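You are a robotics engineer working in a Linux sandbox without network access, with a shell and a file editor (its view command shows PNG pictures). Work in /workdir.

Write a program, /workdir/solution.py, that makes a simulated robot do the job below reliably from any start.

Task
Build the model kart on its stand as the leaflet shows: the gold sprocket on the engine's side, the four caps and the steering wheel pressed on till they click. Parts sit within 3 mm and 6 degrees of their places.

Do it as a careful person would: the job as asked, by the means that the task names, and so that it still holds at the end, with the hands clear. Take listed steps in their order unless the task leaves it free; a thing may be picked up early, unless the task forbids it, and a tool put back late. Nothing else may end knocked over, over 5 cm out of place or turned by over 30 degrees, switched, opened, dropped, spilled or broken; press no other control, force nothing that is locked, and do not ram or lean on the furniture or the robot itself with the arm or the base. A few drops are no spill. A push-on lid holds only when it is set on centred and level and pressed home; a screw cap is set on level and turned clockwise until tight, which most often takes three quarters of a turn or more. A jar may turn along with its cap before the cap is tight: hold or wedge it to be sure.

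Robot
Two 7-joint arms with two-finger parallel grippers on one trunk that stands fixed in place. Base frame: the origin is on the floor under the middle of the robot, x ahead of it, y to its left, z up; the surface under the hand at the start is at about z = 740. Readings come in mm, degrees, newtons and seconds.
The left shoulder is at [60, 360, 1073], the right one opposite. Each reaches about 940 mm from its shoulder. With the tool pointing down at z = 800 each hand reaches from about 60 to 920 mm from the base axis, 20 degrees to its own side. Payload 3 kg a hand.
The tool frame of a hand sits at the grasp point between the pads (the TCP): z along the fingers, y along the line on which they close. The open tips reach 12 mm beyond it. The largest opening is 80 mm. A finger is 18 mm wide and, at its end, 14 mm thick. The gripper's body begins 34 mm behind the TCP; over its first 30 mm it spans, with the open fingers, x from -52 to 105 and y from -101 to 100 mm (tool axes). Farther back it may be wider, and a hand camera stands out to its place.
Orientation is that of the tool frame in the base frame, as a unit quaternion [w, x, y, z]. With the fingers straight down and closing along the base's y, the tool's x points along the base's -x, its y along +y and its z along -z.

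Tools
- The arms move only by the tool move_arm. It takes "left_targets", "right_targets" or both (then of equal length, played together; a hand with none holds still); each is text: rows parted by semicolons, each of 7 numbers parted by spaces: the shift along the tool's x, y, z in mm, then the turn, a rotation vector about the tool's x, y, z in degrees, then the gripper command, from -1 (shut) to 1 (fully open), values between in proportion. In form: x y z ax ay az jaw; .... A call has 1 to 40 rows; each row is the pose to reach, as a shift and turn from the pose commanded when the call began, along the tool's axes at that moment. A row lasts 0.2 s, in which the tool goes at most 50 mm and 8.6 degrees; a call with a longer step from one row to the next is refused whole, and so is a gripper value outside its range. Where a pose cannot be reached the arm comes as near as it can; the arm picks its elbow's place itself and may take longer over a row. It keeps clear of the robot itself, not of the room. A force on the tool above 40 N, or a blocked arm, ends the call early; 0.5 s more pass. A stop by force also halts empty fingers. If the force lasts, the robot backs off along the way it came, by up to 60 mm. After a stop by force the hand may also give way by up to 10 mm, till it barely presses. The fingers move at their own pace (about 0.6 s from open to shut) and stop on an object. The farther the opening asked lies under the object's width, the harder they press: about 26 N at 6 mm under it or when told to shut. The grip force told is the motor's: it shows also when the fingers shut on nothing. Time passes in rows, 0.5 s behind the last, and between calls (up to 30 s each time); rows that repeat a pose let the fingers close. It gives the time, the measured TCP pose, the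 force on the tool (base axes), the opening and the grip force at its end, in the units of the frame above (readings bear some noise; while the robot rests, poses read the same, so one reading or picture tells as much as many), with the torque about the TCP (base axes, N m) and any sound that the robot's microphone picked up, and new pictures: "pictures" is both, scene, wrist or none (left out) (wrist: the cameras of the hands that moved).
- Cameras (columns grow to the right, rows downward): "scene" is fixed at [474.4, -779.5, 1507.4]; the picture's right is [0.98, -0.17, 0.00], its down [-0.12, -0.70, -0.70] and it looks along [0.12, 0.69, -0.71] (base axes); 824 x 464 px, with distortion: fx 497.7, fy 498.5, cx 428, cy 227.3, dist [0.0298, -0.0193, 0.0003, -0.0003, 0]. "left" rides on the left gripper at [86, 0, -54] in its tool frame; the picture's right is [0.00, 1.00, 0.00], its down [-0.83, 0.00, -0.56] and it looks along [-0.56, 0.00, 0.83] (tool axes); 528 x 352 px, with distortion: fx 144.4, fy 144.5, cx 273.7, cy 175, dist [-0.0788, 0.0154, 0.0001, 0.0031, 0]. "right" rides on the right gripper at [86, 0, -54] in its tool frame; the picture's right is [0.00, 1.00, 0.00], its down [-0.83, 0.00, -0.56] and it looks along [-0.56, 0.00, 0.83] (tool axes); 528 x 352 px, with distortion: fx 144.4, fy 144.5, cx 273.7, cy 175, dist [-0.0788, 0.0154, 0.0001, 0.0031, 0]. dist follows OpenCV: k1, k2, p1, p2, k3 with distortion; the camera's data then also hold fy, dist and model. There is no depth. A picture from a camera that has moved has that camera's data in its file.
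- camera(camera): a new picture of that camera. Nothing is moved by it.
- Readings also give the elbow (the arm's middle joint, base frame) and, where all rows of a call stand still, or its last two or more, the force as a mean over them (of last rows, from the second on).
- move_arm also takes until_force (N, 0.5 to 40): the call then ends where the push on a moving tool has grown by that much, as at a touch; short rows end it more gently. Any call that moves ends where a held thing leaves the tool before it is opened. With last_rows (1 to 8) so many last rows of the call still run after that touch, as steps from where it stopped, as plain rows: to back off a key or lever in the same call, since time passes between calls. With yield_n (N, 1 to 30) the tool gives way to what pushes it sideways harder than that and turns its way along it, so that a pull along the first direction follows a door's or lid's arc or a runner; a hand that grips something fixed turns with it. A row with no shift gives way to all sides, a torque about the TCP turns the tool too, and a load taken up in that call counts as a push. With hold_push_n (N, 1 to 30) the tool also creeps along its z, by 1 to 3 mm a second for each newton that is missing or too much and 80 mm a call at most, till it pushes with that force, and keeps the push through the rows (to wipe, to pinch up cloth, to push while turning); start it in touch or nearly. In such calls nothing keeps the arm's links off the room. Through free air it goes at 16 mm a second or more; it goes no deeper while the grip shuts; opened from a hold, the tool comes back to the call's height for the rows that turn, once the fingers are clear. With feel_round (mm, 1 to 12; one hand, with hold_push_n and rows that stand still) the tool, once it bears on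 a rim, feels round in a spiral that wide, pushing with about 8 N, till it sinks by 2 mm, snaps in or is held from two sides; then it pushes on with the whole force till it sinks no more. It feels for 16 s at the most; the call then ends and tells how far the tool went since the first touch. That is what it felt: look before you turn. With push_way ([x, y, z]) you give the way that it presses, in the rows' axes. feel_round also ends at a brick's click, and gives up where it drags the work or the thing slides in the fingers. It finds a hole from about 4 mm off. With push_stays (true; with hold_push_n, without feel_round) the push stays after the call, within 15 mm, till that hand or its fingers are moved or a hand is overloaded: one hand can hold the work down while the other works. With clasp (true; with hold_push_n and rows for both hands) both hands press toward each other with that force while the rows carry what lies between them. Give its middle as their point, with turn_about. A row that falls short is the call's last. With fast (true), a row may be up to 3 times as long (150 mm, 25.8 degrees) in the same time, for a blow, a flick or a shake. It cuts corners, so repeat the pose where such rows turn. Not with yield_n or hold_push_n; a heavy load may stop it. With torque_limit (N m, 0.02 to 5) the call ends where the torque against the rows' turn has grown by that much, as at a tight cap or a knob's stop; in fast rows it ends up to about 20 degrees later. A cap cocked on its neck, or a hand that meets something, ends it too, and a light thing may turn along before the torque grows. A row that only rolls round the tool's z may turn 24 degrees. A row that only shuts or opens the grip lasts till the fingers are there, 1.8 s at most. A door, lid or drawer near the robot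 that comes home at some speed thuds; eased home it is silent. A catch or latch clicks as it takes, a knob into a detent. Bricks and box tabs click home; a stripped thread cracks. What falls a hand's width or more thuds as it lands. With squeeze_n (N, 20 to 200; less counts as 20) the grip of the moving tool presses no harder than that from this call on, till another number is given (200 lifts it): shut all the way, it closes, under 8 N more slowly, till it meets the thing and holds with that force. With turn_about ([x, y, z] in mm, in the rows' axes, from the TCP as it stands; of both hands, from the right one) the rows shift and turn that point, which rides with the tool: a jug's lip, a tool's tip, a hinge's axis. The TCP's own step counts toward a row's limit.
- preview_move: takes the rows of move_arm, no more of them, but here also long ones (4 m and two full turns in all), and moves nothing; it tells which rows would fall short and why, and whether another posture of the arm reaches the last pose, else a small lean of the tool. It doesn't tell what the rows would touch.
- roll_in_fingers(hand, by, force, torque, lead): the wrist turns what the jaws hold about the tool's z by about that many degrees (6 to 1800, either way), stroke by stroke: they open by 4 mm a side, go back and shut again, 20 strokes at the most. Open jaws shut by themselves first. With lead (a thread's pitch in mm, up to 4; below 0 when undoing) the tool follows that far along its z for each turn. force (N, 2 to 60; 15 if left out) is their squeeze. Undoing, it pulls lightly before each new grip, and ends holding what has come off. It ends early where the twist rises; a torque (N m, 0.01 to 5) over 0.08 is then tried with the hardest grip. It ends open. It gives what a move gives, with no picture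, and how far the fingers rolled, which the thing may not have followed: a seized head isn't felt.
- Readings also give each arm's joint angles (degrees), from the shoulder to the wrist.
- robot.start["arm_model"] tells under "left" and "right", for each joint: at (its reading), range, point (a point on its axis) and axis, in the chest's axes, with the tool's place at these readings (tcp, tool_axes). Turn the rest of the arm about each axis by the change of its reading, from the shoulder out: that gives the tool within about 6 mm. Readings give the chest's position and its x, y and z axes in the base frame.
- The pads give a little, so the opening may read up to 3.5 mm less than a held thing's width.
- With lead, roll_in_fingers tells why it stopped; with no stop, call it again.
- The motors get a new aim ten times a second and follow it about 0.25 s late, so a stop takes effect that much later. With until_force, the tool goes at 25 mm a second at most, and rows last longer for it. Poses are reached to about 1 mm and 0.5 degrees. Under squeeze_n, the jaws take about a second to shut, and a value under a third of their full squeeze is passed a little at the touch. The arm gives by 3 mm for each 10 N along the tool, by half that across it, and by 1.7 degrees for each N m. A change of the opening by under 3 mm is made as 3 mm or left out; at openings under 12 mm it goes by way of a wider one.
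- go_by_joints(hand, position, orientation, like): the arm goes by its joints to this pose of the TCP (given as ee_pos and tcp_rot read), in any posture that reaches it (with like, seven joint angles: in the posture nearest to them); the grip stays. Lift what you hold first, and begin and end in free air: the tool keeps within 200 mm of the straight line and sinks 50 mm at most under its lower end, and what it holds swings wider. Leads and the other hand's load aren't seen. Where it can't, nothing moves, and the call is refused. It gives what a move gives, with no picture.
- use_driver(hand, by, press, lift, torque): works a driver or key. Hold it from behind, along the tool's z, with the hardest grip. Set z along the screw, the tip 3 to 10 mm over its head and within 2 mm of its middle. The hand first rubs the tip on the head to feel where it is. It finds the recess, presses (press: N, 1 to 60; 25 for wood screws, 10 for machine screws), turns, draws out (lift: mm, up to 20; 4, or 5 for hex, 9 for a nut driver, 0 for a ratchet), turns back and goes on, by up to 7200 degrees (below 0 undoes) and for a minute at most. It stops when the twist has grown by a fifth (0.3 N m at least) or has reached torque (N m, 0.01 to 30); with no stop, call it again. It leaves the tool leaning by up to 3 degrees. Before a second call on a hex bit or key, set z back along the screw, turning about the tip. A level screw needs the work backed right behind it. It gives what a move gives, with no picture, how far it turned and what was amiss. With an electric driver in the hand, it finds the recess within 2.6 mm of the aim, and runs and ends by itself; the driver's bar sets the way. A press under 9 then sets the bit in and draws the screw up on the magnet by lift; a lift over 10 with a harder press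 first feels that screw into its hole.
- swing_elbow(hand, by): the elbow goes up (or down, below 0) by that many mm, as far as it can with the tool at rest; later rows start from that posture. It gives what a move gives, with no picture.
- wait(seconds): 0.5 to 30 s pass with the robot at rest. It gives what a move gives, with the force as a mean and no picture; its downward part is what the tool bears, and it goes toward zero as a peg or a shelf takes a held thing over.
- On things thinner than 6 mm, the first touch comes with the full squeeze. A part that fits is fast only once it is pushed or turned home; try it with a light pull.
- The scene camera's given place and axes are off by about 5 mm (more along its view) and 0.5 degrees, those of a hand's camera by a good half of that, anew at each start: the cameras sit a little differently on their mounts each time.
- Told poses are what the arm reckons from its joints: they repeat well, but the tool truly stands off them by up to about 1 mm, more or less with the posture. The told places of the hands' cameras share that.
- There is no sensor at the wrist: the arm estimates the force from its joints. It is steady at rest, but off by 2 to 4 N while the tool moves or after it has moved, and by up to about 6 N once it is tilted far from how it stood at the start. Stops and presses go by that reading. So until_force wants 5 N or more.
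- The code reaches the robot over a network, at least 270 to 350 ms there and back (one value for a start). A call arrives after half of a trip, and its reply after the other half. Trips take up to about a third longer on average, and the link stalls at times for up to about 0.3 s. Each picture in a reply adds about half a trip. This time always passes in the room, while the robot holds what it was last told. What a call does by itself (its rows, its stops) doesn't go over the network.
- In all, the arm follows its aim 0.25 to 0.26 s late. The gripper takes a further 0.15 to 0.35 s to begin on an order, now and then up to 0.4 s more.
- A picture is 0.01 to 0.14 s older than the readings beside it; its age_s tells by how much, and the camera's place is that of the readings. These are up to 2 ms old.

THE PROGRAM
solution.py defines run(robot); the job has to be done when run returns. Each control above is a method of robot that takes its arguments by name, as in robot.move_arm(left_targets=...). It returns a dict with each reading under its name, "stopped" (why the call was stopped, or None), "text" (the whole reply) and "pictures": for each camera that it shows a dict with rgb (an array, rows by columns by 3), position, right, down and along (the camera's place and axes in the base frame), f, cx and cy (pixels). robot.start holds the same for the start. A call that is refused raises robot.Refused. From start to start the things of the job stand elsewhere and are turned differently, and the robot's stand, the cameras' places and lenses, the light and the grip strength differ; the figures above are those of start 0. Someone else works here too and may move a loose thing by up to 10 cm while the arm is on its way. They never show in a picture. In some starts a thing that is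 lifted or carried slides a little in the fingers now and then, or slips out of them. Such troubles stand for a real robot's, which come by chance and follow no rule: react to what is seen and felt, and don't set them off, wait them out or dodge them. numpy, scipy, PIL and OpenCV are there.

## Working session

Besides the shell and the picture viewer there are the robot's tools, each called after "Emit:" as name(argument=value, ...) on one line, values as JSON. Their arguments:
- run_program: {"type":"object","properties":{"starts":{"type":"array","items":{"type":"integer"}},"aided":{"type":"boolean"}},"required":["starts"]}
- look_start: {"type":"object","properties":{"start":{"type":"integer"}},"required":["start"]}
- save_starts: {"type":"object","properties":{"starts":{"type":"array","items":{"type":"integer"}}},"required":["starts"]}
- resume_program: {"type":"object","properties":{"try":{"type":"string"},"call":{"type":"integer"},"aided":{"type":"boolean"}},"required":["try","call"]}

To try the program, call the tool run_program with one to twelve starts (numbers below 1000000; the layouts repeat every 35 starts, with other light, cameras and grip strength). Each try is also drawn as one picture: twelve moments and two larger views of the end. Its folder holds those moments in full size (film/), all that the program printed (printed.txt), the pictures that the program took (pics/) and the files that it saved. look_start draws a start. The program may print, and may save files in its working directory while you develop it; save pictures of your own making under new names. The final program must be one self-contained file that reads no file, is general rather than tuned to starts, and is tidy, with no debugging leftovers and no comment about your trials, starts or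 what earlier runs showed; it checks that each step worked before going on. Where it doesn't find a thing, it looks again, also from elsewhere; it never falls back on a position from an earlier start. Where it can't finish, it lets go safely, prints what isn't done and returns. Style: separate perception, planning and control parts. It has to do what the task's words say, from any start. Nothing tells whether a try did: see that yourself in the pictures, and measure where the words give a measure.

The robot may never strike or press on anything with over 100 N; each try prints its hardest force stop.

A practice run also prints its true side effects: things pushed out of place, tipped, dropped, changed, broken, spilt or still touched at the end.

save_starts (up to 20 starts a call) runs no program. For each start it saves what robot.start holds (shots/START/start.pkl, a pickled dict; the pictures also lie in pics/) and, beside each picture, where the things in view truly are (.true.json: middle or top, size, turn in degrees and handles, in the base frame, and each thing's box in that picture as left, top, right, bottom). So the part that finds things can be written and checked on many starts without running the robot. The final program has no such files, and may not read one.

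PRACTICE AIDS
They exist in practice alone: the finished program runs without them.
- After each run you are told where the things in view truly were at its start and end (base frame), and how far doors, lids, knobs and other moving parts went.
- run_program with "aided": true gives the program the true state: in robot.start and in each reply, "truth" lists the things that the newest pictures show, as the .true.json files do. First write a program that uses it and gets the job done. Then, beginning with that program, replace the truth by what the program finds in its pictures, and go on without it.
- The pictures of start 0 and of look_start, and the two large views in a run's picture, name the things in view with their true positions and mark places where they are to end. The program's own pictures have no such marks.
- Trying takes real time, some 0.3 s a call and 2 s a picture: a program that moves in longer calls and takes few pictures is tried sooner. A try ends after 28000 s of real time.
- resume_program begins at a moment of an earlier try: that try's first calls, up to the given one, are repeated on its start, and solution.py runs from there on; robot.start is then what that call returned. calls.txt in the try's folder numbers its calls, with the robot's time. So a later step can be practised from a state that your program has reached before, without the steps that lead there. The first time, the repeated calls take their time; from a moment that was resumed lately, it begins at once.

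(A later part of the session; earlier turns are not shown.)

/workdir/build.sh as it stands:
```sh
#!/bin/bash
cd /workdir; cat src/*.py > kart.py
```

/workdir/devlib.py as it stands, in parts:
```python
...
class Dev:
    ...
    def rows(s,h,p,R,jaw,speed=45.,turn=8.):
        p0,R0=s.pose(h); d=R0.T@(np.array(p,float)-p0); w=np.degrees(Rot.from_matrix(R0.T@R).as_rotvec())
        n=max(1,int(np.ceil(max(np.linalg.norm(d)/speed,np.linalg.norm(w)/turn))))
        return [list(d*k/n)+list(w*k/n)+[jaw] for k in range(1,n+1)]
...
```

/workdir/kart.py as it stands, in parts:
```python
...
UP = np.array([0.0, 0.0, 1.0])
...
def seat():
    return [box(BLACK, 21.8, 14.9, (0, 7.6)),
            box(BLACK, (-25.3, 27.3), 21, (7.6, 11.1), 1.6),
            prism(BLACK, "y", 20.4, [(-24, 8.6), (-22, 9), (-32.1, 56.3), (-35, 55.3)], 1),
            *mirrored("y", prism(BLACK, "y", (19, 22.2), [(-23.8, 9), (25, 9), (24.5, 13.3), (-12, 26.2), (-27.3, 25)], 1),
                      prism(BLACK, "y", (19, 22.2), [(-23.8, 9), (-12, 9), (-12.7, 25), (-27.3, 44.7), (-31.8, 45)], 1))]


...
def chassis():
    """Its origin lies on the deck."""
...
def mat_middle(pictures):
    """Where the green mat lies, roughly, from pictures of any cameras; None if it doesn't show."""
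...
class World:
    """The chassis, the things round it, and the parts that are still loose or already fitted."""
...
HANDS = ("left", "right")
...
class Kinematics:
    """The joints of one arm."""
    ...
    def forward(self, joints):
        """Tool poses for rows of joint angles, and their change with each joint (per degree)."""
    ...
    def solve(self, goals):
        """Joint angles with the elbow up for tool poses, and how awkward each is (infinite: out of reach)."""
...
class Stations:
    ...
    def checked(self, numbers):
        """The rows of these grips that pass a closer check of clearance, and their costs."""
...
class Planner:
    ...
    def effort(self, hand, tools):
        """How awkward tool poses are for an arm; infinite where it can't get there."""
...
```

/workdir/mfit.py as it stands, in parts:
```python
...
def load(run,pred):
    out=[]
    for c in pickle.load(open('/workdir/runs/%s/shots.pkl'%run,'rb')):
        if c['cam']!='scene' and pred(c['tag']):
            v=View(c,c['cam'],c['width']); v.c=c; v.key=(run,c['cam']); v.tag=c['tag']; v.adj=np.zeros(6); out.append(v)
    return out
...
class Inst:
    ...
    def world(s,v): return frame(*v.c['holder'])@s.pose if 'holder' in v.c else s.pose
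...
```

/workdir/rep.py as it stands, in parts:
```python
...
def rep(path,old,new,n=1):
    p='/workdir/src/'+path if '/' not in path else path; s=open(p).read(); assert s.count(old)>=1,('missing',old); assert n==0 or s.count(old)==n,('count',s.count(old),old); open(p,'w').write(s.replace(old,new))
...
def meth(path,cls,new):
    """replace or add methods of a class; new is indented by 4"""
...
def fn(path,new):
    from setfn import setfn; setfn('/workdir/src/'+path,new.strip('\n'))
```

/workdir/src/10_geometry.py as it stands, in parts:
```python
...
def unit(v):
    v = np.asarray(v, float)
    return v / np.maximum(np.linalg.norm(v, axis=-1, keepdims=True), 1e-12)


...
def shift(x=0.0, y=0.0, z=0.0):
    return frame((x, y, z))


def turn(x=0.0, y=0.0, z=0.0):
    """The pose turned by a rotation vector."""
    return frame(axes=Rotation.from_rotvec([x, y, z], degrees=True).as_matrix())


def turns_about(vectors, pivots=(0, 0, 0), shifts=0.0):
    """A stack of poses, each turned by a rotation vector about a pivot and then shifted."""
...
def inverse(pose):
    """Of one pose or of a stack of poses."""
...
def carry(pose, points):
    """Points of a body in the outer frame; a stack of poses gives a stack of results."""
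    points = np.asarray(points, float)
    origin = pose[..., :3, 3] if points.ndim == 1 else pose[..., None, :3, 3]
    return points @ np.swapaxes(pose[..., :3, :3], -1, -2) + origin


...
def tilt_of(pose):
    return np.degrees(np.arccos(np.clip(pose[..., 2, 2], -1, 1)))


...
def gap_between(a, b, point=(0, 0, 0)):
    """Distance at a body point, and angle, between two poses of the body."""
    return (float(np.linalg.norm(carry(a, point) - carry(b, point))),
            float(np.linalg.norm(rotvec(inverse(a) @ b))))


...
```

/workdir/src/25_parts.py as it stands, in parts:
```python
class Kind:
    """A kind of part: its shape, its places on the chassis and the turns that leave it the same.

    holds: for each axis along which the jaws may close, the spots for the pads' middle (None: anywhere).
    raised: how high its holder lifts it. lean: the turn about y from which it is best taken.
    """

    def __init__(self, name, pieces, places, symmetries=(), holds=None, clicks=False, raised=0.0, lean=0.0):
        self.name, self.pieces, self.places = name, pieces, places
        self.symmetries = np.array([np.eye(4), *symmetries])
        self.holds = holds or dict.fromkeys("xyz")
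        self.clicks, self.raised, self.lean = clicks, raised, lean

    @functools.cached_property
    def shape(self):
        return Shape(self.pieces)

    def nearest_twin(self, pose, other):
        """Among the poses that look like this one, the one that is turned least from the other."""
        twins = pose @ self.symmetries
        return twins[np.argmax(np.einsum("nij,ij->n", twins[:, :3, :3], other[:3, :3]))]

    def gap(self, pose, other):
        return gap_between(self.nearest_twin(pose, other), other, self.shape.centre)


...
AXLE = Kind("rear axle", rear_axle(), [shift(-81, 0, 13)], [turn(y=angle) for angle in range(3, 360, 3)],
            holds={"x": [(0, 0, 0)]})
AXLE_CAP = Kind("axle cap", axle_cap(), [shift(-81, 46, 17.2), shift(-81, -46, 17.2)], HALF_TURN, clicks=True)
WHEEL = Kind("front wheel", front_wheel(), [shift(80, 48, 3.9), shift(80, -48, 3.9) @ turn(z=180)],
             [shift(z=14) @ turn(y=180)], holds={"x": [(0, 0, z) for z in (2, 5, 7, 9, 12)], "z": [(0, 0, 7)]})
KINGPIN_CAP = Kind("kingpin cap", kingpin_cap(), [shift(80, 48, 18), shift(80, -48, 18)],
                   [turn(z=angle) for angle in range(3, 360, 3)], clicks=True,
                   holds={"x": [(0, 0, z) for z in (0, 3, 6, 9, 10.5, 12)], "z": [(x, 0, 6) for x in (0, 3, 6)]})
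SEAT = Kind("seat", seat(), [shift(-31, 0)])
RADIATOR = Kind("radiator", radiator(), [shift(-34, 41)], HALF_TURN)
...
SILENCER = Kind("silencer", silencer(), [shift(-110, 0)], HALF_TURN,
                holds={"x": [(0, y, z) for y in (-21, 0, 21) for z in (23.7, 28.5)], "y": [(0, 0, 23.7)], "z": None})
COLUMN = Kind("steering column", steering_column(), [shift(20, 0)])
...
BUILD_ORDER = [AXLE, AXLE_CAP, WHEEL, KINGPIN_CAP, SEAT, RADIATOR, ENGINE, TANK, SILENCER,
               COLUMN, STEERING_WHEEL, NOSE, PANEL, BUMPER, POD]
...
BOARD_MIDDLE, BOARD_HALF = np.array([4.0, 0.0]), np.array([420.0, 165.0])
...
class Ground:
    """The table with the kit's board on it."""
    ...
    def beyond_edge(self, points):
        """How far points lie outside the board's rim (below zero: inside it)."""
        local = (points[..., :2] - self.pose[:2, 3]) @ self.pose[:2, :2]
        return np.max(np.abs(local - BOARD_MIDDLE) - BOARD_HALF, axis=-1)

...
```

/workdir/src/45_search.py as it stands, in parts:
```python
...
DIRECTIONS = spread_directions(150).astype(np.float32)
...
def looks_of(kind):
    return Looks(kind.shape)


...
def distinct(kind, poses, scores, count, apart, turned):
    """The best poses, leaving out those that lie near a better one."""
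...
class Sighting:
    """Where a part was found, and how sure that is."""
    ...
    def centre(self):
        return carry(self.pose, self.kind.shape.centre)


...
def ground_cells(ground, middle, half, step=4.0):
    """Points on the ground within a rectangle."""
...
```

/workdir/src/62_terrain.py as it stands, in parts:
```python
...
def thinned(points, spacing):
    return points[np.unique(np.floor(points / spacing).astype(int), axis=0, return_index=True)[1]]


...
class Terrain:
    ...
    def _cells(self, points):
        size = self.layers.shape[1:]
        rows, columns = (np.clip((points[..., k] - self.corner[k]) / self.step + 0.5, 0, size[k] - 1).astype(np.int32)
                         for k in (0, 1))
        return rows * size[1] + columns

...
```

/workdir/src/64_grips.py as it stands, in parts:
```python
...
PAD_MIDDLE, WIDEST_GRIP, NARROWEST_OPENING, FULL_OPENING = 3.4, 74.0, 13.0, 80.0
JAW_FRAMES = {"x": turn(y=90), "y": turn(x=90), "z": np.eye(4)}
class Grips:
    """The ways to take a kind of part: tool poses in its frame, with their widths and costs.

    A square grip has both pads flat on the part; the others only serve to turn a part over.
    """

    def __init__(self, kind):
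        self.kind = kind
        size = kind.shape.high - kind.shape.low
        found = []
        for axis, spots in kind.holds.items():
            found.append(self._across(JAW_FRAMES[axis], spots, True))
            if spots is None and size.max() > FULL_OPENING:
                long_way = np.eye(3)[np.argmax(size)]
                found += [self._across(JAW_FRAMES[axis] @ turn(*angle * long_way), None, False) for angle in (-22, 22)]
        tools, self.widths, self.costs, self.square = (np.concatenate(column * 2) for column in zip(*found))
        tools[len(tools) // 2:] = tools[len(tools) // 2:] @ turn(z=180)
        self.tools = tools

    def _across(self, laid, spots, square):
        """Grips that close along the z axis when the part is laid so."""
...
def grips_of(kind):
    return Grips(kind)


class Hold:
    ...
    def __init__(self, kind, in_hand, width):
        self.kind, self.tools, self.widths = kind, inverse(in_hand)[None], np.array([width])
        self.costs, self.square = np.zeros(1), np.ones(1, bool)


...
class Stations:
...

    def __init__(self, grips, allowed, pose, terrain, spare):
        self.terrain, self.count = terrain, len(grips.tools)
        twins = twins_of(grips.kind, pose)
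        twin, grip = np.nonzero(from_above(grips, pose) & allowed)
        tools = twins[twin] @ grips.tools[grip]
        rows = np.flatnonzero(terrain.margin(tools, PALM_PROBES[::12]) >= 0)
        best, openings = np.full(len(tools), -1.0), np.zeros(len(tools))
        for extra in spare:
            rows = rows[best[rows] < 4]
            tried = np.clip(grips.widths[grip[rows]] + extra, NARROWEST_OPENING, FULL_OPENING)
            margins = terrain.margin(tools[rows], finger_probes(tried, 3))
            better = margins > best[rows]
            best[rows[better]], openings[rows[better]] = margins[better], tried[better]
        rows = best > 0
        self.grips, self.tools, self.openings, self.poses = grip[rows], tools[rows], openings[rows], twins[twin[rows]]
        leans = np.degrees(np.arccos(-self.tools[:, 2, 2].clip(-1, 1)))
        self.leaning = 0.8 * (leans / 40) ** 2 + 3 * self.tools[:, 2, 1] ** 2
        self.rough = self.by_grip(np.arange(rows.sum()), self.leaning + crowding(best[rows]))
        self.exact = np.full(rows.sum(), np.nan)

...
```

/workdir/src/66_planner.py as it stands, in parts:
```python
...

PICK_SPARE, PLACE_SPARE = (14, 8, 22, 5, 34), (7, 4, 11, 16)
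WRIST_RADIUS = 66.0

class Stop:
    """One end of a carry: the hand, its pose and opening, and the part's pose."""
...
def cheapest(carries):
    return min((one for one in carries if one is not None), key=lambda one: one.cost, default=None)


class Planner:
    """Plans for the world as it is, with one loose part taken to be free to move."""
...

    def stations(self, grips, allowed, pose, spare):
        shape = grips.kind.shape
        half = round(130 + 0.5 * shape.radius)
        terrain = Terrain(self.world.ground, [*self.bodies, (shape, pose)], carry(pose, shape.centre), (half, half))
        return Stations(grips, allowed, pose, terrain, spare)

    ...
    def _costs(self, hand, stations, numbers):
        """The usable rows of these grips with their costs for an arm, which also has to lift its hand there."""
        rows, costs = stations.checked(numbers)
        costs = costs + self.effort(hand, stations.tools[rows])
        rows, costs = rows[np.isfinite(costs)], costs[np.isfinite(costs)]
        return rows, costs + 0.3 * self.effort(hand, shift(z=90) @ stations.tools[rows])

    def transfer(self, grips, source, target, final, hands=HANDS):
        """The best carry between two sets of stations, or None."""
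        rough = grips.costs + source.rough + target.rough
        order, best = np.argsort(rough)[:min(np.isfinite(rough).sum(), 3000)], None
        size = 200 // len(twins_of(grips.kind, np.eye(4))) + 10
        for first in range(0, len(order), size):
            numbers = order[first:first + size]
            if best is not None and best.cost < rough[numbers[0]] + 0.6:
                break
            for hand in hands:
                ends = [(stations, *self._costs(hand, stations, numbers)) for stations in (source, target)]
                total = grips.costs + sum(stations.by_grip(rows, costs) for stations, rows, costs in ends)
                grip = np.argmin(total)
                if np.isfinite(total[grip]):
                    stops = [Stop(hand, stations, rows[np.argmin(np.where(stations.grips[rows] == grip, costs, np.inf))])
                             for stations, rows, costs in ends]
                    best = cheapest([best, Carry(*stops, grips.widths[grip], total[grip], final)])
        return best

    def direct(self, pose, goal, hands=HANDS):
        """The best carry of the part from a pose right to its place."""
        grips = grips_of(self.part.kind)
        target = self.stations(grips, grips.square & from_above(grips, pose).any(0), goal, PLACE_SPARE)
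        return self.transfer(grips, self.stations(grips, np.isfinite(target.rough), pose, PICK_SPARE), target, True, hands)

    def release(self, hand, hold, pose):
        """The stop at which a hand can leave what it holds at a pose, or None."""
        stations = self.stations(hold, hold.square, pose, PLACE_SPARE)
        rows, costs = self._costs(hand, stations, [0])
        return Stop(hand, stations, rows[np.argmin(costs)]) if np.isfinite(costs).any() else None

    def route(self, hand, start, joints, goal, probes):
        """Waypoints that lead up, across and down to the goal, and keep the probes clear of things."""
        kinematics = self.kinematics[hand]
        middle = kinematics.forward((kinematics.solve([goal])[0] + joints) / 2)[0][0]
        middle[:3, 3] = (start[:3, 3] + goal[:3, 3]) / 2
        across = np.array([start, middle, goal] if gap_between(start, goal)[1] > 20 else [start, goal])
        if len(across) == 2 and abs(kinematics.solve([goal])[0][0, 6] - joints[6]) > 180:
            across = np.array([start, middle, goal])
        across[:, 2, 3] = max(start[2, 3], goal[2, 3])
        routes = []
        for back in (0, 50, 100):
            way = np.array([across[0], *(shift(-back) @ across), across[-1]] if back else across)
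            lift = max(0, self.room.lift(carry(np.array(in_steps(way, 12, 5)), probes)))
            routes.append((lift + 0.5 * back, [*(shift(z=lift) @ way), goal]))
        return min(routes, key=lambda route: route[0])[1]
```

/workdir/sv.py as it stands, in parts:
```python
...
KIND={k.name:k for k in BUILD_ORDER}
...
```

View /workdir/v/a.png

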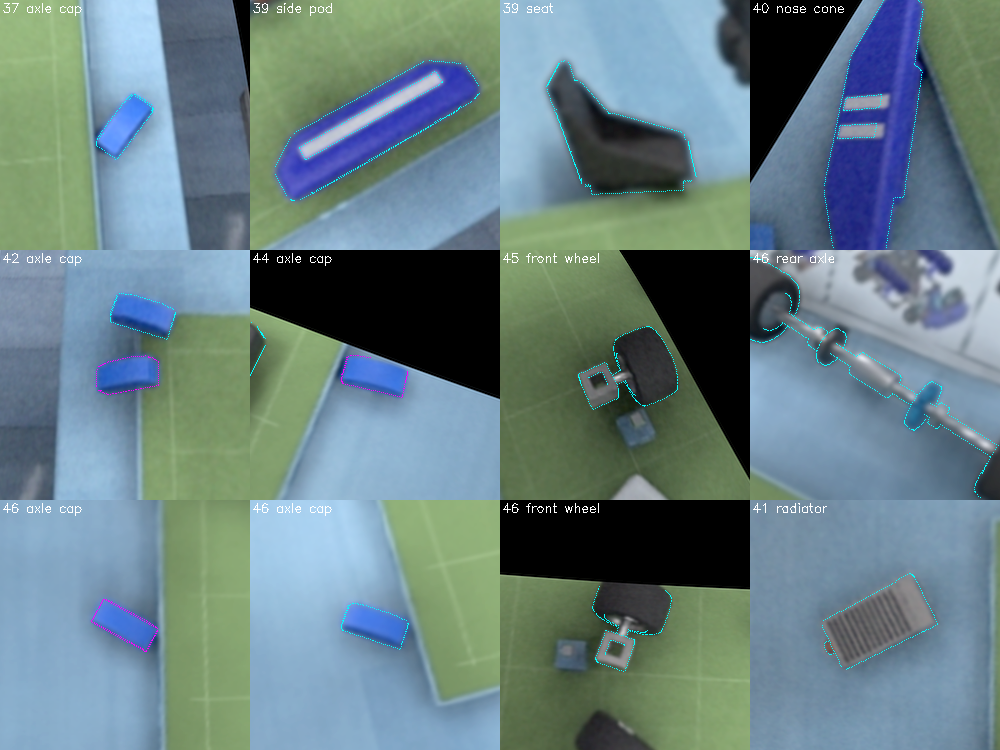

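```bash
cd /workdir && export OMP_NUM_THREADS=1 OPENBLAS_NUM_THREADS=1 && python - <<'E'
from rep import *
rep('25_parts.py','''    raised: how high its holder lifts it. lean: the turn about y from which it is best taken.
''','''    makeshifts: further grips, as (tool pose, width), that only serve to move the part.
    raised: how high its holder lifts it. lean: the turn about y from which it is best taken.
''')
rep('25_parts.py','''holds=None, clicks=False, raised=0.0, lean=0.0):''','''holds=None, makeshifts=(), clicks=False, raised=0.0, lean=0.0):''')
rep('25_parts.py','''        self.holds = holds or dict.fromkeys("xyz")
''','''        self.holds, self.makeshifts = holds or dict.fromkeys("xyz"), makeshifts
''')
rep('25_parts.py','''            holds={"x": [(0, 0, 0)]})''','''            holds={"x": [(0, 0, 0)]}, makeshifts=[(shift(0, y, 17.5) @ turn(y=180), 28.4) for y in (-80.3, 80.3)])''')
rep('25_parts.py','''             [shift(z=14) @ turn(y=180)], holds={"x": [(0, 0, z) for z in (2, 5, 7, 9, 12)], "z": [(0, 0, 7)]})''',
'''             [shift(z=14) @ turn(y=180)],
             holds={"x": [(0, 0, z) for z in (2, 5, 7, 9, 12)] + [(0, 24.3, 7)], "y": None, "z": [(0, 0, 7), (0, 24.3, 7)]})''')
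rep('64_grips.py','''        tools, self.widths,''','''        found += [([tool], [width], [2.0], [False]) for tool, width in kind.makeshifts]
        tools, self.widths,''')
rep('64_grips.py','the others only serve to turn a part over.','the others only serve to move or turn it.')
meth('45_search.py','Looks','''
    def steadiness(self, rest):
        """By how many degrees the shape can be tipped from a rest before it falls over."""
        corners = carry(rest, self.shape.corners)
        base = corners[corners[:, 2] < corners[:, 2].min() + 0.7, :2]
        middle = carry(rest, np.average(self.shape.skin, axis=0, weights=self.shape.skin_area))
        ways = unit(DIRECTIONS[:, :2])
        return np.degrees(np.arctan2(((base - middle[:2]) @ ways.T).max(0).min(), middle[2]))
''')
meth('66_planner.py','Planner','''
    def free_poses(self, kind, rest, count):
        """Poses for a part in a given rest on free spots of the mat, roomy ones near the chassis first."""
        ground, room = self.world.ground, self.room
        free = ndimage.distance_transform_edt(room.layers[0] < ground.mat + 5.5) * room.step
        cells = ground_cells(ground, ground.pose[:2, 3], BOARD_HALF[::-1], 15)
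        yaws = turns_about(np.outer(np.arange(0, 360, 30), UP)) @ shift(*-carry(rest, kind.shape.centre)[:2]) @ rest
        poses = np.tile(yaws, (len(cells), 1, 1, 1))
        poses[..., :3, 3] += cells[:, None]
        poses = poses.reshape(-1, 4, 4)
        points = carry(poses, thinned(looks_of(kind).hull, 10))
        space = free.ravel()[room.cells(points)].min(1)
        scores = np.minimum(space, 40) - 0.05 * np.linalg.norm(poses[:, :3, 3] - ground.pose[:3, 3] + [80, 0, 0], axis=1)
        usable = (space > 0) & (ground.beyond_edge(points).max(1) < -12)
        return distinct(kind, poses[usable], scores[usable], count, 60, 50)

    def set_down(self, grips, source, rest, goal=None, hands=HANDS):
        """The best carry to a free spot; with a goal, one from which the part can go right on to it."""
        found = []
        for pose in self.free_poses(grips.kind, rest, 12):
            allowed = np.isfinite(source.rough)
            first = self.transfer(grips, source, self.stations(grips, allowed, pose, PICK_SPARE), False, hands)
            second = self.direct(pose, goal) if first is not None and goal is not None else None
            if first is not None and (goal is None or second is not None):
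                first.cost += 0 if second is None else second.cost
                found.append(first)
                if len(found) == 3:
                    break
        return cheapest(found)

    def next_carry(self, goal, hands=HANDS):
        """The next carry that brings the part nearer to its place, or None."""
        kind, pose = self.part.kind, self.part.pose
        best = self.direct(pose, goal, hands)
        if best is not None and best.cost < EASY_COST:
            return best
        grips, looks = grips_of(kind), looks_of(kind)
        source = self.stations(grips, True, pose, PICK_SPARE)
        detour = self.set_down(grips, source, looks.rests[0], goal, hands)
        if best is not None and (detour is None or best.cost < detour.cost + 1):
            return best
        for rest in sorted(looks.rests[1:], key=lambda rest: tilt_of(kind.nearest_twin(rest, np.eye(4)))):
            if detour is None and looks.steadiness(rest) > 10:
                detour = self.set_down(grips, source, rest, None, hands)
        return detour
''')
rep('66_planner.py','WRIST_RADIUS = 66.0','WRIST_RADIUS, EASY_COST = 66.0, 4.5')
rep('62_terrain.py','_cells(','cells(',0)
E
./build.sh; cat > pl.py <<'E'
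from sv import *
import sys
def world_of(s):
    w=pickle.load(open('v/w%d.pkl'%s,'rb')); W=World(); W.chassis=w['chassis']; W.ground=Ground(W.chassis); W.leaflet=w['leaflet']; W.loose=[Sighting(KIND[n],p,1) for n,p in w['loose']]
    st=pickle.load(open('runs/011_start%d/survey.pkl'%s,'rb'))['start']; return W,{h:Kinematics(st,h) for h in HANDS}
tl=lambda k,p:tilt_of(k.nearest_twin(p,np.eye(4)))
if __name__=='__main__':
  for s in map(int,sys.argv[1:]):
    W,K=world_of(s); t=time.time(); out=[]
    for k in BUILD_ORDER:
        for place in k.places:
            p=[p for p in W.loose if p.kind is k][0]; m=''; t0=tl(k,p.pose); xy=p.centre[:2]
            for i in range(4):
                c=Planner(W,K,p).next_carry(W.chassis@place)
                if c is None: m+=' NONE'; break
                m+=' %s%.1f'%(c.pick.hand[0],c.cost)
                if c.final: break
                p.pose=c.put.pose; m+='>t%.0f'%tl(k,p.pose)
            if i or c is None or c.cost>4: out.append('%s(t%.0f %.0f,%.0f):%s;'%(k.name,t0,*xy,m))
            W.loose.remove(p); W.fitted.append((k,place))
    print(s,'%.0fs'%(time.time()-t),' '.join(out),flush=True)
E
(python pl.py 35 36 37 38 39 40 > /tmp/a.txt 2>&1 & python pl.py 41 42 43 44 45 46 > /tmp/b.txt 2>&1; wait); cat /tmp/a.txt /tmp/b.txt
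```

```text
35 17s 
36 20s silencer(t115 529,529): NONE;
37 30s axle cap(t0 515,167): l4.3>t0 l1.3; silencer(t83 690,481): l2.7>t83 l1.3>t83 l1.3>t83 l1.3>t83;
38 21s front wheel(t91 716,-139): r6.4>t0 r0.8;
39 101s seat(t19 931,209): NONE; radiator(t89 789,388): l3.8>t0 r0.8; side pod(t0 606,-159): NONE; side pod(t90 549,-7): NONE;
40 34s axle cap(t22 468,120): l2.4>t0 r1.3; nose cone(t36 711,-526): r4.7>t36 r4.5>t36 r4.5>t36 r4.5>t36;
41 44s axle cap(t103 476,313): l3.0>t90 l0.6>t90 l0.6>t90 l0.6>t90; radiator(t94 760,453): l4.7>t0 l0.8; silencer(t83 447,388): l2.7>t83 l1.3>t83 l1.3>t83 l1.3>t83;
42 17s axle cap(t36 474,362): l4.6>t0 r1.3;
43 24s radiator(t94 655,332): l5.0>t0 r0.8;
44 32s axle cap(t0 457,317): r3.4>t0 r1.4; nose cone(t36 539,-564): r4.9>t36 l4.5>t36 l4.5>t36 l4.5>t36;
45 33s radiator(t94 764,418): l1.0>t94 r4.7>t0 r0.8;
46 31s rear axle(t0 824,206): l4.6>t0 l1.5; axle cap(t0 581,517): l2.8>t0 l1.5; axle cap(t0 476,517): l2.7>t0 l1.4; steering wheel(t0 473,-209): r4.1;
```

```bash
cd /workdir && export OMP_NUM_THREADS=1 OPENBLAS_NUM_THREADS=1 && cat > t.py <<'E'
from pl import *
out=[]
for s in range(35):
    d=pickle.load(open('shots/%d/start.pkl'%s,'rb')); m=mat_middle(list(d['pictures'].values())); out.append('%d:(%.0f,%.0f)'%(s,m[0],m[1]))
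print(' '.join(out))
W,K=world_of(39); p=[p for p in W.loose if p.kind is POD][0]; W.loose=[p]; W.fitted=[(k,q) for k in BUILD_ORDER[:-1] for q in k.places]
P=Planner(W,K,p); g=grips_of(POD); S=P.stations(g,g.square,W.chassis@POD.places[0],PLACE_SPARE); rows,c=S.checked(np.arange(len(g.tools)))
print(len(S.grips),len(rows))
L=inverse(W.chassis)@S.tools[rows]; lean=np.degrees(np.arctan2(-L[:,0,2],-L[:,2,2]))
j,a=K['right'].solve(S.tools[rows])
for r in np.argsort(-(L[:,0,3]+200*np.sin(np.radians(lean))))[:14]: print(L[r,:3,3].round(1),'lean',lean[r].round(),'cam',L[r,0,0].round(),'c',c[r].round(1),g.costs[S.grips[rows[r]]].round(1),j[r].round(),a[r])
E
python t.py
```

```text
0:(695,25) 1:(655,95) 2:(700,50) 3:(595,-5) 4:(750,-35) 5:(650,-75) 6:(650,-10) 7:(650,-20) 8:(740,-125) 9:(540,-120) 10:(555,50) 11:(590,80) 12:(595,-100) 13:(690,-70) 14:(595,40) 15:(695,-10) 16:(700,35) 17:(590,90) 18:(640,-25) 19:(755,-100) 20:(750,-115) 21:(745,-75) 22:(650,55) 23:(540,80) 24:(695,-10) 25:(640,-20) 26:(600,-20) 27:(440,-25) 28:(635,75) 29:(595,-25) 30:(735,85) 31:(590,45) 32:(695,-75) 33:(700,30) 34:(695,30)
356 28
[-16.8  73.4  29.9] lean 0.0 cam -1.0 c 0.8 1.1 [ 22.  81.  -0.  27.   0.  71. 112.] inf
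[-16.8  73.4  29.9] lean 0.0 cam 1.0 c 0.8 1.1 [ 22.  81.  -0.  27.   0.  71. -68.] inf
[-8.  73.4 29.8] lean -7.0 cam -1.0 c 0.8 1.0 [ 23.  81.  -0.  27.  -7.  73. 115.] inf
[-8.  73.4 29.8] lean -7.0 cam 1.0 c 0.8 1.0 [ 23.  81.  -0.  27.  -7.  73. -65.] inf
[-12.6  73.4  27.3] lean -7.0 cam -1.0 c 0.8 0.6 [ 24.  80.  -1.  29.  -7.  72. 115.] inf
[-12.6  73.4  27.3] lean -7.0 cam 1.0 c 0.8 0.6 [ 24.  80.  -0.  29.  -7.  72. -64.] inf
[-12.6  73.4  29.8] lean -7.0 cam 1.0 c 0.5 1.0 [ 24.  80.  -0.  29.  -7.  72. -65.] inf
[-12.6  73.4  29.8] lean -7.0 cam -1.0 c 0.5 1.0 [ 24.  80.  -1.  29.  -7.  72. 115.] inf
[ 0.7 73.4 29.7] lean -15.0 cam 1.0 c 1.5 1.1 [ 24.  76.  -1.  35. -13.  73. -62.] inf
[ 0.7 73.4 29.7] lean -15.0 cam -1.0 c 1.5 1.1 [ 24.  76.  -1.  35. -13.  73. 118.] inf
[-3.9 73.4 27.2] lean -15.0 cam 1.0 c 1.5 0.6 [ 25.  75.  -1.  37. -13.  72. -61.] inf
[-3.9 73.4 29.7] lean -15.0 cam 1.0 c 0.6 1.0 [ 25.  75.  -1.  36. -13.  73. -61.] inf
[-3.9 73.4 27.2] lean -15.0 cam -1.0 c 1.5 0.6 [ 25.  76.  -1.  36. -13.  72. 119.] inf
[-3.9 73.4 29.7] lean -15.0 cam -1.0 c 0.6 1.0 [ 25.  75.  -1.  36. -13.  73. 118.] inf
```

```bash
cd /workdir && export OMP_NUM_THREADS=1 OPENBLAS_NUM_THREADS=1 && cat >> t.py <<'E'
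F=K['right'].forward(j)[0]
for r in np.argsort(-(L[:,0,3]+200*np.sin(np.radians(lean))))[8:]: print(L[r,:3,3].round(1),lean[r].round(),L[r,0,0].round(),c[r].round(1),np.round(gap_between(F[r],S.tools[rows[r]]),1),j[r].round(),a[r].round(1))
print(K['right'].low,K['right'].high)
E
python t.py | tail -21
```

```text
[ 0.7 73.4 29.7] -15.0 1.0 1.5 [24.2  2.3] [ 24.  76.  -1.  35. -13.  73. -62.] inf
[ 0.7 73.4 29.7] -15.0 -1.0 1.5 [24.3  2.3] [ 24.  76.  -1.  35. -13.  73. 118.] inf
[-3.9 73.4 27.2] -15.0 1.0 1.5 [27.1  2.3] [ 25.  75.  -1.  37. -13.  72. -61.] inf
[-3.9 73.4 29.7] -15.0 1.0 0.6 [26.8  2.3] [ 25.  75.  -1.  36. -13.  73. -61.] inf
[-3.9 73.4 27.2] -15.0 -1.0 1.5 [27.2  2.3] [ 25.  76.  -1.  36. -13.  72. 119.] inf
[-3.9 73.4 29.7] -15.0 -1.0 0.6 [26.8  2.3] [ 25.  75.  -1.  36. -13.  73. 118.] inf
[-8.5 73.4 27.2] -15.0 -1.0 0.9 [28.7  2.4] [ 25.  76.  -1.  36. -13.  73. 119.] inf
[-8.5 73.4 29.7] -15.0 -1.0 0.6 [28.6  2.4] [ 25.  75.  -1.  36. -13.  73. 119.] inf
[-8.5 73.4 29.7] -15.0 1.0 0.6 [28.6  2.4] [ 25.  75.  -1.  36. -13.  73. -61.] inf
[-8.5 73.4 27.2] -15.0 1.0 0.9 [28.8  2.4] [ 25.  76.  -1.  36. -13.  73. -61.] inf
[-13.1  73.4  29.7] -15.0 1.0 4.1 [30.2  2.5] [ 25.  75.  -1.  37. -13.  72. -61.] inf
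[-13.1  73.4  29.7] -15.0 -1.0 4.1 [30.2  2.6] [ 25.  75.  -1.  37. -13.  72. 119.] inf
[ 9.5 73.4 29.6] -22.0 -1.0 4.3 [31.9  3. ] [ 26.  74.  -2.  38. -19.  75. 121.] inf
[ 9.5 73.4 29.6] -22.0 1.0 4.3 [32.   2.9] [ 25.  74.  -1.  38. -20.  75. -59.] inf
[ 4.9 73.4 27.1] -22.0 1.0 4.3 [33.7  3.2] [ 26.  74.  -1.  39. -20.  75. -59.] inf
[ 4.9 73.4 27.1] -22.0 -1.0 4.3 [33.6  3.1] [ 26.  75.  -2.  38. -19.  75. 121.] inf
[ 4.9 73.4 29.6] -22.0 -1.0 1.0 [33.4  3.1] [ 26.  74.  -2.  38. -19.  75. 121.] inf
[ 4.9 73.4 29.6] -22.0 1.0 1.0 [33.6  3.2] [ 26.  74.  -1.  39. -20.  75. -59.] inf
[-8.9 73.4 29.6] -22.0 1.0 4.3 [38.   3.3] [ 27.  75.  -1.  37. -19.  76. -58.] inf
[-8.9 73.4 29.6] -22.0 -1.0 4.3 [37.8  3.6] [ 27.  75.  -1.  37. -19.  76. 120.] inf
[-164.  -99. -164.    6. -164.  -33. -209.] [164.  99. 164. 174. 164. 179. 119.]
```

```bash
cd /workdir && export OMP_NUM_THREADS=1 OPENBLAS_NUM_THREADS=1 && cat > t.py <<'E'
from pl import *
W,K=world_of(40); p=[p for p in W.loose if p.kind is NOSE][0]; W.loose=[p]
P=Planner(W,K,p); g=grips_of(NOSE); L=looks_of(NOSE)
print([(round(tilt_of(r)),round(L.steadiness(r))) for r in L.rests])
S=P.stations(g,True,p.pose,PICK_SPARE); rows,c=S.checked(np.arange(len(g.tools))); print(len(S.grips),len(rows),g.square[S.grips[rows]].sum())
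import collections
print(collections.Counter(map(tuple,g.tools[S.grips[rows],:3,1].round(2))))
T=P.stations(g,~g.square,P.free_poses(NOSE,L.rests[0],1)[0],PICK_SPARE); r2,c2=T.checked(np.arange(len(g.tools))); print(len(T.grips),len(r2))
print(collections.Counter(map(tuple,g.tools[T.grips[r2],:3,1].round(2))))
print(collections.Counter(map(tuple,g.tools[~g.square,:3,1].round(2))))
W,K=world_of(39); p=[p for p in W.loose if p.kind is SEAT][0]; W.loose=[p]
P=Planner(W,K,p); g=grips_of(SEAT);S=P.stations(g,True,p.pose,PICK_SPARE); rows,c=S.checked(np.arange(len(g.tools))); print(len(S.grips),len(rows)); print(p.pose.round(2))
j,a=K['left'].solve(S.tools[rows]); print(np.isfinite(a).sum(),np.isfinite(P.effort('left',S.tools[rows])).sum())
fl=S.tools[rows,:3,3]-207*S.tools[rows,:3,2]; d=np.linalg.norm(fl-K['left'].shoulder,axis=1); print(np.sort(d)[:10].round(), S.tools[rows[d.argmin()]].round(2))
E
python t.py | sed 's/np.float64//g'
```

```text
[(0, 22), (180, 48), (36, 15), (90, 8), (90, 8)]
62 46 0
Counter({((-0.93), (0.0), (-0.37)): 23, ((0.93), (0.0), (0.37)): 23})
52 0
Counter()
Counter({((-0.93), (0.0), (0.37)): 640, ((0.93), (0.0), (-0.37)): 640, ((-0.93), (0.0), (-0.37)): 452, ((0.93), (0.0), (0.37)): 452, ((-0.37), (0.0), (0.93)): 376, ((0.37), (0.0), (-0.93)): 376, ((0.0), (1.0), (0.0)): 116, ((-0.0), (-1.0), (-0.0)): 116, ((0.37), (0.0), (0.93)): 24, ((-0.37), (0.0), (-0.93)): 24})
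4008 3221
[[-2.3000e-01  9.2000e-01  3.3000e-01  9.2020e+02]
 [-9.7000e-01 -2.4000e-01 -1.0000e-02  2.0510e+02]
 [ 7.0000e-02 -3.2000e-01  9.4000e-01  7.4497e+02]
 [ 0.0000e+00  0.0000e+00  0.0000e+00  1.0000e+00]]
0 0
[754. 769. 769. 790. 790. 837. 837. 862. 862. 864.] [[ 5.5000e-01 -2.3000e-01  8.0000e-01  9.5837e+02]
 [-7.0000e-02 -9.7000e-01 -2.3000e-01  2.3356e+02]
 [ 8.3000e-01  7.0000e-02 -5.5000e-01  7.9646e+02]
 [ 0.0000e+00  0.0000e+00  0.0000e+00  1.0000e+00]]
```

```bash
cd /workdir && export OMP_NUM_THREADS=1 OPENBLAS_NUM_THREADS=1 && python - <<'E'
from rep import *
rep('25_parts.py','''SEAT = Kind("seat", seat(), [shift(-31, 0)])''','''SEAT = Kind("seat", seat(), [shift(-31, 0)],
            makeshifts=[(shift(-33.5, y, 55.8) @ turn(y=-12.7) @ shift(z=-depth) @ turn(x=lean + 180) @ turn(z=90), 5.0)
                        for y in (-10, -5, 0, 5, 10) for depth in (-1, 1, 3) for lean in range(-70, 71, 7)])''')
rep('25_parts.py','''holds={"x": [(0, y, z) for y in (-21, 0, 21) for z in (23.7, 28.5)], "y": [(0, 0, 23.7)], "z": None})''','''holds={"x": [(0, y, z) for y in (-21, 0, 21) for z in (23.7, 28.5)], "y": None, "z": None})''')
meth('25_parts.py','Kind','''
    @functools.cached_property
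    def long_way(self):
        """The axis of a part that is too long to be gripped by its ends and has a foot; else None."""
        size = self.shape.high - self.shape.low
        return np.eye(3)[np.argmax(size)] if size.max() > 80 and len(self.symmetries) <= 2 else None
''')
rep('64_grips.py','''        size = kind.shape.high - kind.shape.low
''','')
rep('64_grips.py','''            if spots is None and size.max() > FULL_OPENING:
                long_way = np.eye(3)[np.argmax(size)]
                found += [self._across(JAW_FRAMES[axis] @ turn(*angle * long_way), None, False) for angle in (-22, 22)]
''','''            if kind.long_way is not None and not kind.long_way["xyz".index(axis)]:
                found += [self._across(JAW_FRAMES[axis] @ turn(*angle * kind.long_way), None, False)
                          for angle in (-26, -18, -10, 10, 18, 26)]
''')
fn('64_grips.py','''
def twins_of(kind, pose, leeway=False):
    """The poses that are as good as this one and what each costs; with leeway, a long part may lean a little."""
    twins = kind.nearest_twin(pose, np.eye(4)) @ kind.symmetries[::max(1, len(kind.symmetries) // 24)]
    if not leeway or kind.long_way is None:
        return twins, np.zeros(len(twins))
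    leaning = [shift(z=0.9) @ twins @ turn(*angle * kind.long_way) for angle in (-6, 6)]
    return np.concatenate([twins, *leaning]), np.repeat([0, 1.5, 1.5], len(twins))


def from_above(grips, twins):
    """For each pose of a part and each grip: whether the hand would come from above."""
    ups = twins[:, 2, :3]
    return (ups @ grips.tools[:, :3, 2].T < -0.55) & (np.abs(ups @ grips.tools[:, :3, 1].T) < 0.52)
''')
rep('64_grips.py','''    def __init__(self, grips, allowed, pose, terrain, spare):
        self.terrain, self.count = terrain, len(grips.tools)
        twins = twins_of(grips.kind, pose)
        twin, grip = np.nonzero(from_above(grips, pose) & allowed)
''','''    def __init__(self, grips, allowed, pose, terrain, leaving):
        self.terrain, self.count = terrain, len(grips.tools)
        twins, twin_costs = twins_of(grips.kind, pose, leaving)
        twin, grip = np.nonzero(from_above(grips, twins) & allowed)
''')
rep('64_grips.py','for extra in spare:','for extra in (7, 4, 11, 16) if leaving else (14, 8, 22, 5, 34):')
rep('64_grips.py','3 * self.tools[:, 2, 1] ** 2','3 * self.tools[:, 2, 1] ** 2 + twin_costs[twin[rows]]')
rep('66_planner.py','PICK_SPARE, PLACE_SPARE = (14, 8, 22, 5, 34), (7, 4, 11, 16)\n','')
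rep('66_planner.py','pose, spare):','pose, leaving=False):')
rep('66_planner.py','terrain, spare)','terrain, leaving)')
rep('66_planner.py','self.stations(grips, allowed, pose, PICK_SPARE)','self.stations(grips, allowed, pose, True)')
rep('66_planner.py',', PICK_SPARE)',')',0)
rep('66_planner.py',', PLACE_SPARE)',', True)',0)
rep('66_planner.py','from_above(grips, pose).any(0)','from_above(grips, twins_of(grips.kind, pose)[0]).any(0)')
rep('66_planner.py','len(twins_of(grips.kind, np.eye(4)))','min(24, len(grips.kind.symmetries))')
E
./build.sh; (python pl.py 36 37 39 > /tmp/a.txt 2>&1 & python pl.py 40 41 43 44 > /tmp/b.txt 2>&1; wait); cat /tmp/a.txt /tmp/b.txt
```

```text
36 25s silencer(t115 529,529): l2.2>t83 r7.9>t0 l1.3;
37 21s axle cap(t0 515,167): l4.6>t0 l1.3;
39 77s seat(t19 931,209): l5.9>t50 l3.1; radiator(t89 789,388): l4.1>t0 r0.8; side pod(t0 606,-159): r6.3; side pod(t90 549,-7): r5.4>t51 r4.3>t51 r4.2>t51 r4.2>t51;
40 29s axle cap(t22 468,120): l2.6>t0 r1.3; nose cone(t36 711,-526): r11.7>t0 r2.8;
41 36s axle cap(t103 476,313): l3.3>t90 l0.8>t90 l0.8>t90 l0.8>t90; radiator(t94 760,453): l4.9>t0 l0.8; silencer(t83 447,388): l4.5;
43 26s radiator(t94 655,332): l5.2>t0 r0.8;
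44 21s axle cap(t0 457,317): r3.7>t0 r1.4; nose cone(t36 539,-564): NONE;
```

```bash
cd /workdir && export OMP_NUM_THREADS=1 OPENBLAS_NUM_THREADS=1 && python - <<'E'
from rep import *
fn('64_grips.py','''
def twins_of(kind, pose, leeway=()):
    """The poses that are as good as this one, and what each costs; leeway lists turns by which it may lean."""
    twins = kind.nearest_twin(pose, np.eye(4)) @ kind.symmetries[::max(1, len(kind.symmetries) // 24)]
    leaning = [turn(*sign * np.array(lean)) for lean in leeway for sign in (-1, 1)]
    leaning = [shift(z=kind.shape.low[2] - carry(lean, kind.shape.corners)[:, 2].min()) @ lean for lean in leaning]
    poses = np.concatenate([twins, *(twins @ lean for lean in leaning)])
    return poses, 1.5 * (np.arange(len(poses)) >= len(twins))
''')
rep('64_grips.py','pose, terrain, leaving):','pose, terrain, leeway, spares):')
rep('64_grips.py','pose, leaving)','pose, leeway)')
rep('64_grips.py','for extra in (7, 4, 11, 16) if leaving else (14, 8, 22, 5, 34):','for extra in spares:')
rep('66_planner.py','pose, leaving=False):','pose, leeway=(), spares=ROOMY):')
rep('66_planner.py','terrain, leaving)','terrain, leeway, spares)')
rep('66_planner.py','WRIST_RADIUS, EASY_COST = 66.0, 4.5','WRIST_RADIUS, EASY_COST = 66.0, 4.5\nROOMY, SNUG = (14, 8, 22, 5, 34), (7, 4, 11, 16)')
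meth('66_planner.py','Planner','''
    def direct(self, pose, goal, hands=HANDS):
        """The best carry of the part from a pose right to its place."""
        kind, grips = self.part.kind, grips_of(self.part.kind)
        allowed = grips.square & from_above(grips, twins_of(kind, pose)[0]).any(0)
        target = self.stations(grips, allowed, goal, [] if kind.long_way is None else [6 * kind.long_way], SNUG)
        return self.transfer(grips, self.stations(grips, np.isfinite(target.rough), pose), target, True, hands)

    def release(self, hand, hold, pose):
        """The stop at which a hand can leave what it holds at a pose, or None."""
        stations = self.stations(hold, True, pose, spares=SNUG)
        rows, costs = self._costs(hand, stations, [0])
        return Stop(hand, stations, rows[np.argmin(costs)]) if np.isfinite(costs).any() else None

    def set_down(self, grips, source, rest, goal=None, hands=HANDS, leeway=()):
        """The best carry to a free spot; with a goal, one from which the part can go right on to it."""
        found = []
        for number, pose in enumerate(self.free_poses(grips.kind, rest, 12)):
            target = self.stations(grips, np.isfinite(source.rough), pose, leeway)
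            if len(found) == 3 or (number > 2 and len(target.grips) == 0):
                break
            first = self.transfer(grips, source, target, False, hands)
            second = self.direct(pose, goal) if first is not None and goal is not None else None
            if first is not None and (goal is None or second is not None):
                first.cost += 0 if second is None else second.cost
                found.append(first)
        return cheapest(found)

    def set_upright(self, grips, source, goal, hands=HANDS):
        """As set_down, onto the part's foot; if need be it is left leaning, to rock onto it."""
        looks = looks_of(grips.kind)
        best = self.set_down(grips, source, looks.rests[0], goal, hands)
        if best is None or best.cost > EASY_COST + 2:
            angle = min(25, 0.5 * looks.steadiness(looks.rests[0]))
            best = cheapest([best, self.set_down(grips, source, looks.rests[0], goal, hands, angle * np.eye(3)[:2])])
        return best
''')
rep('66_planner.py','detour = self.set_down(grips, source, looks.rests[0], goal, hands)','detour = self.set_upright(grips, source, goal, hands)')
E
./build.sh; (python pl.py 36 37 39 > /tmp/a.txt 2>&1 & python pl.py 40 41 44 > /tmp/b.txt 2>&1; wait); cat /tmp/a.txt /tmp/b.txt
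```

```text
36 30s silencer(t115 529,529): l1.9>t83 r7.6>t9 l1.5;
37 18s axle cap(t0 515,167): l4.3>t0 l1.3;
39 189s seat(t19 931,209): l5.7>t50 l3.1; radiator(t89 789,388): l3.8>t0 r0.8; side pod(t0 606,-159): r6.3; side pod(t90 549,-7): r5.6>t51 r4.3>t51 r4.2>t51 r4.2>t51;
40 32s axle cap(t22 468,120): l2.4>t0 r1.3; nose cone(t36 711,-526): r11.4>t0 r2.8;
41 24s axle cap(t103 476,313): l3.0>t90 l5.5>t23 l1.4; radiator(t94 760,453): l4.7>t0 l0.8; silencer(t83 447,388): l4.5;
44 22s axle cap(t0 457,317): r3.4>t0 r1.4; nose cone(t36 539,-564): NONE;
```

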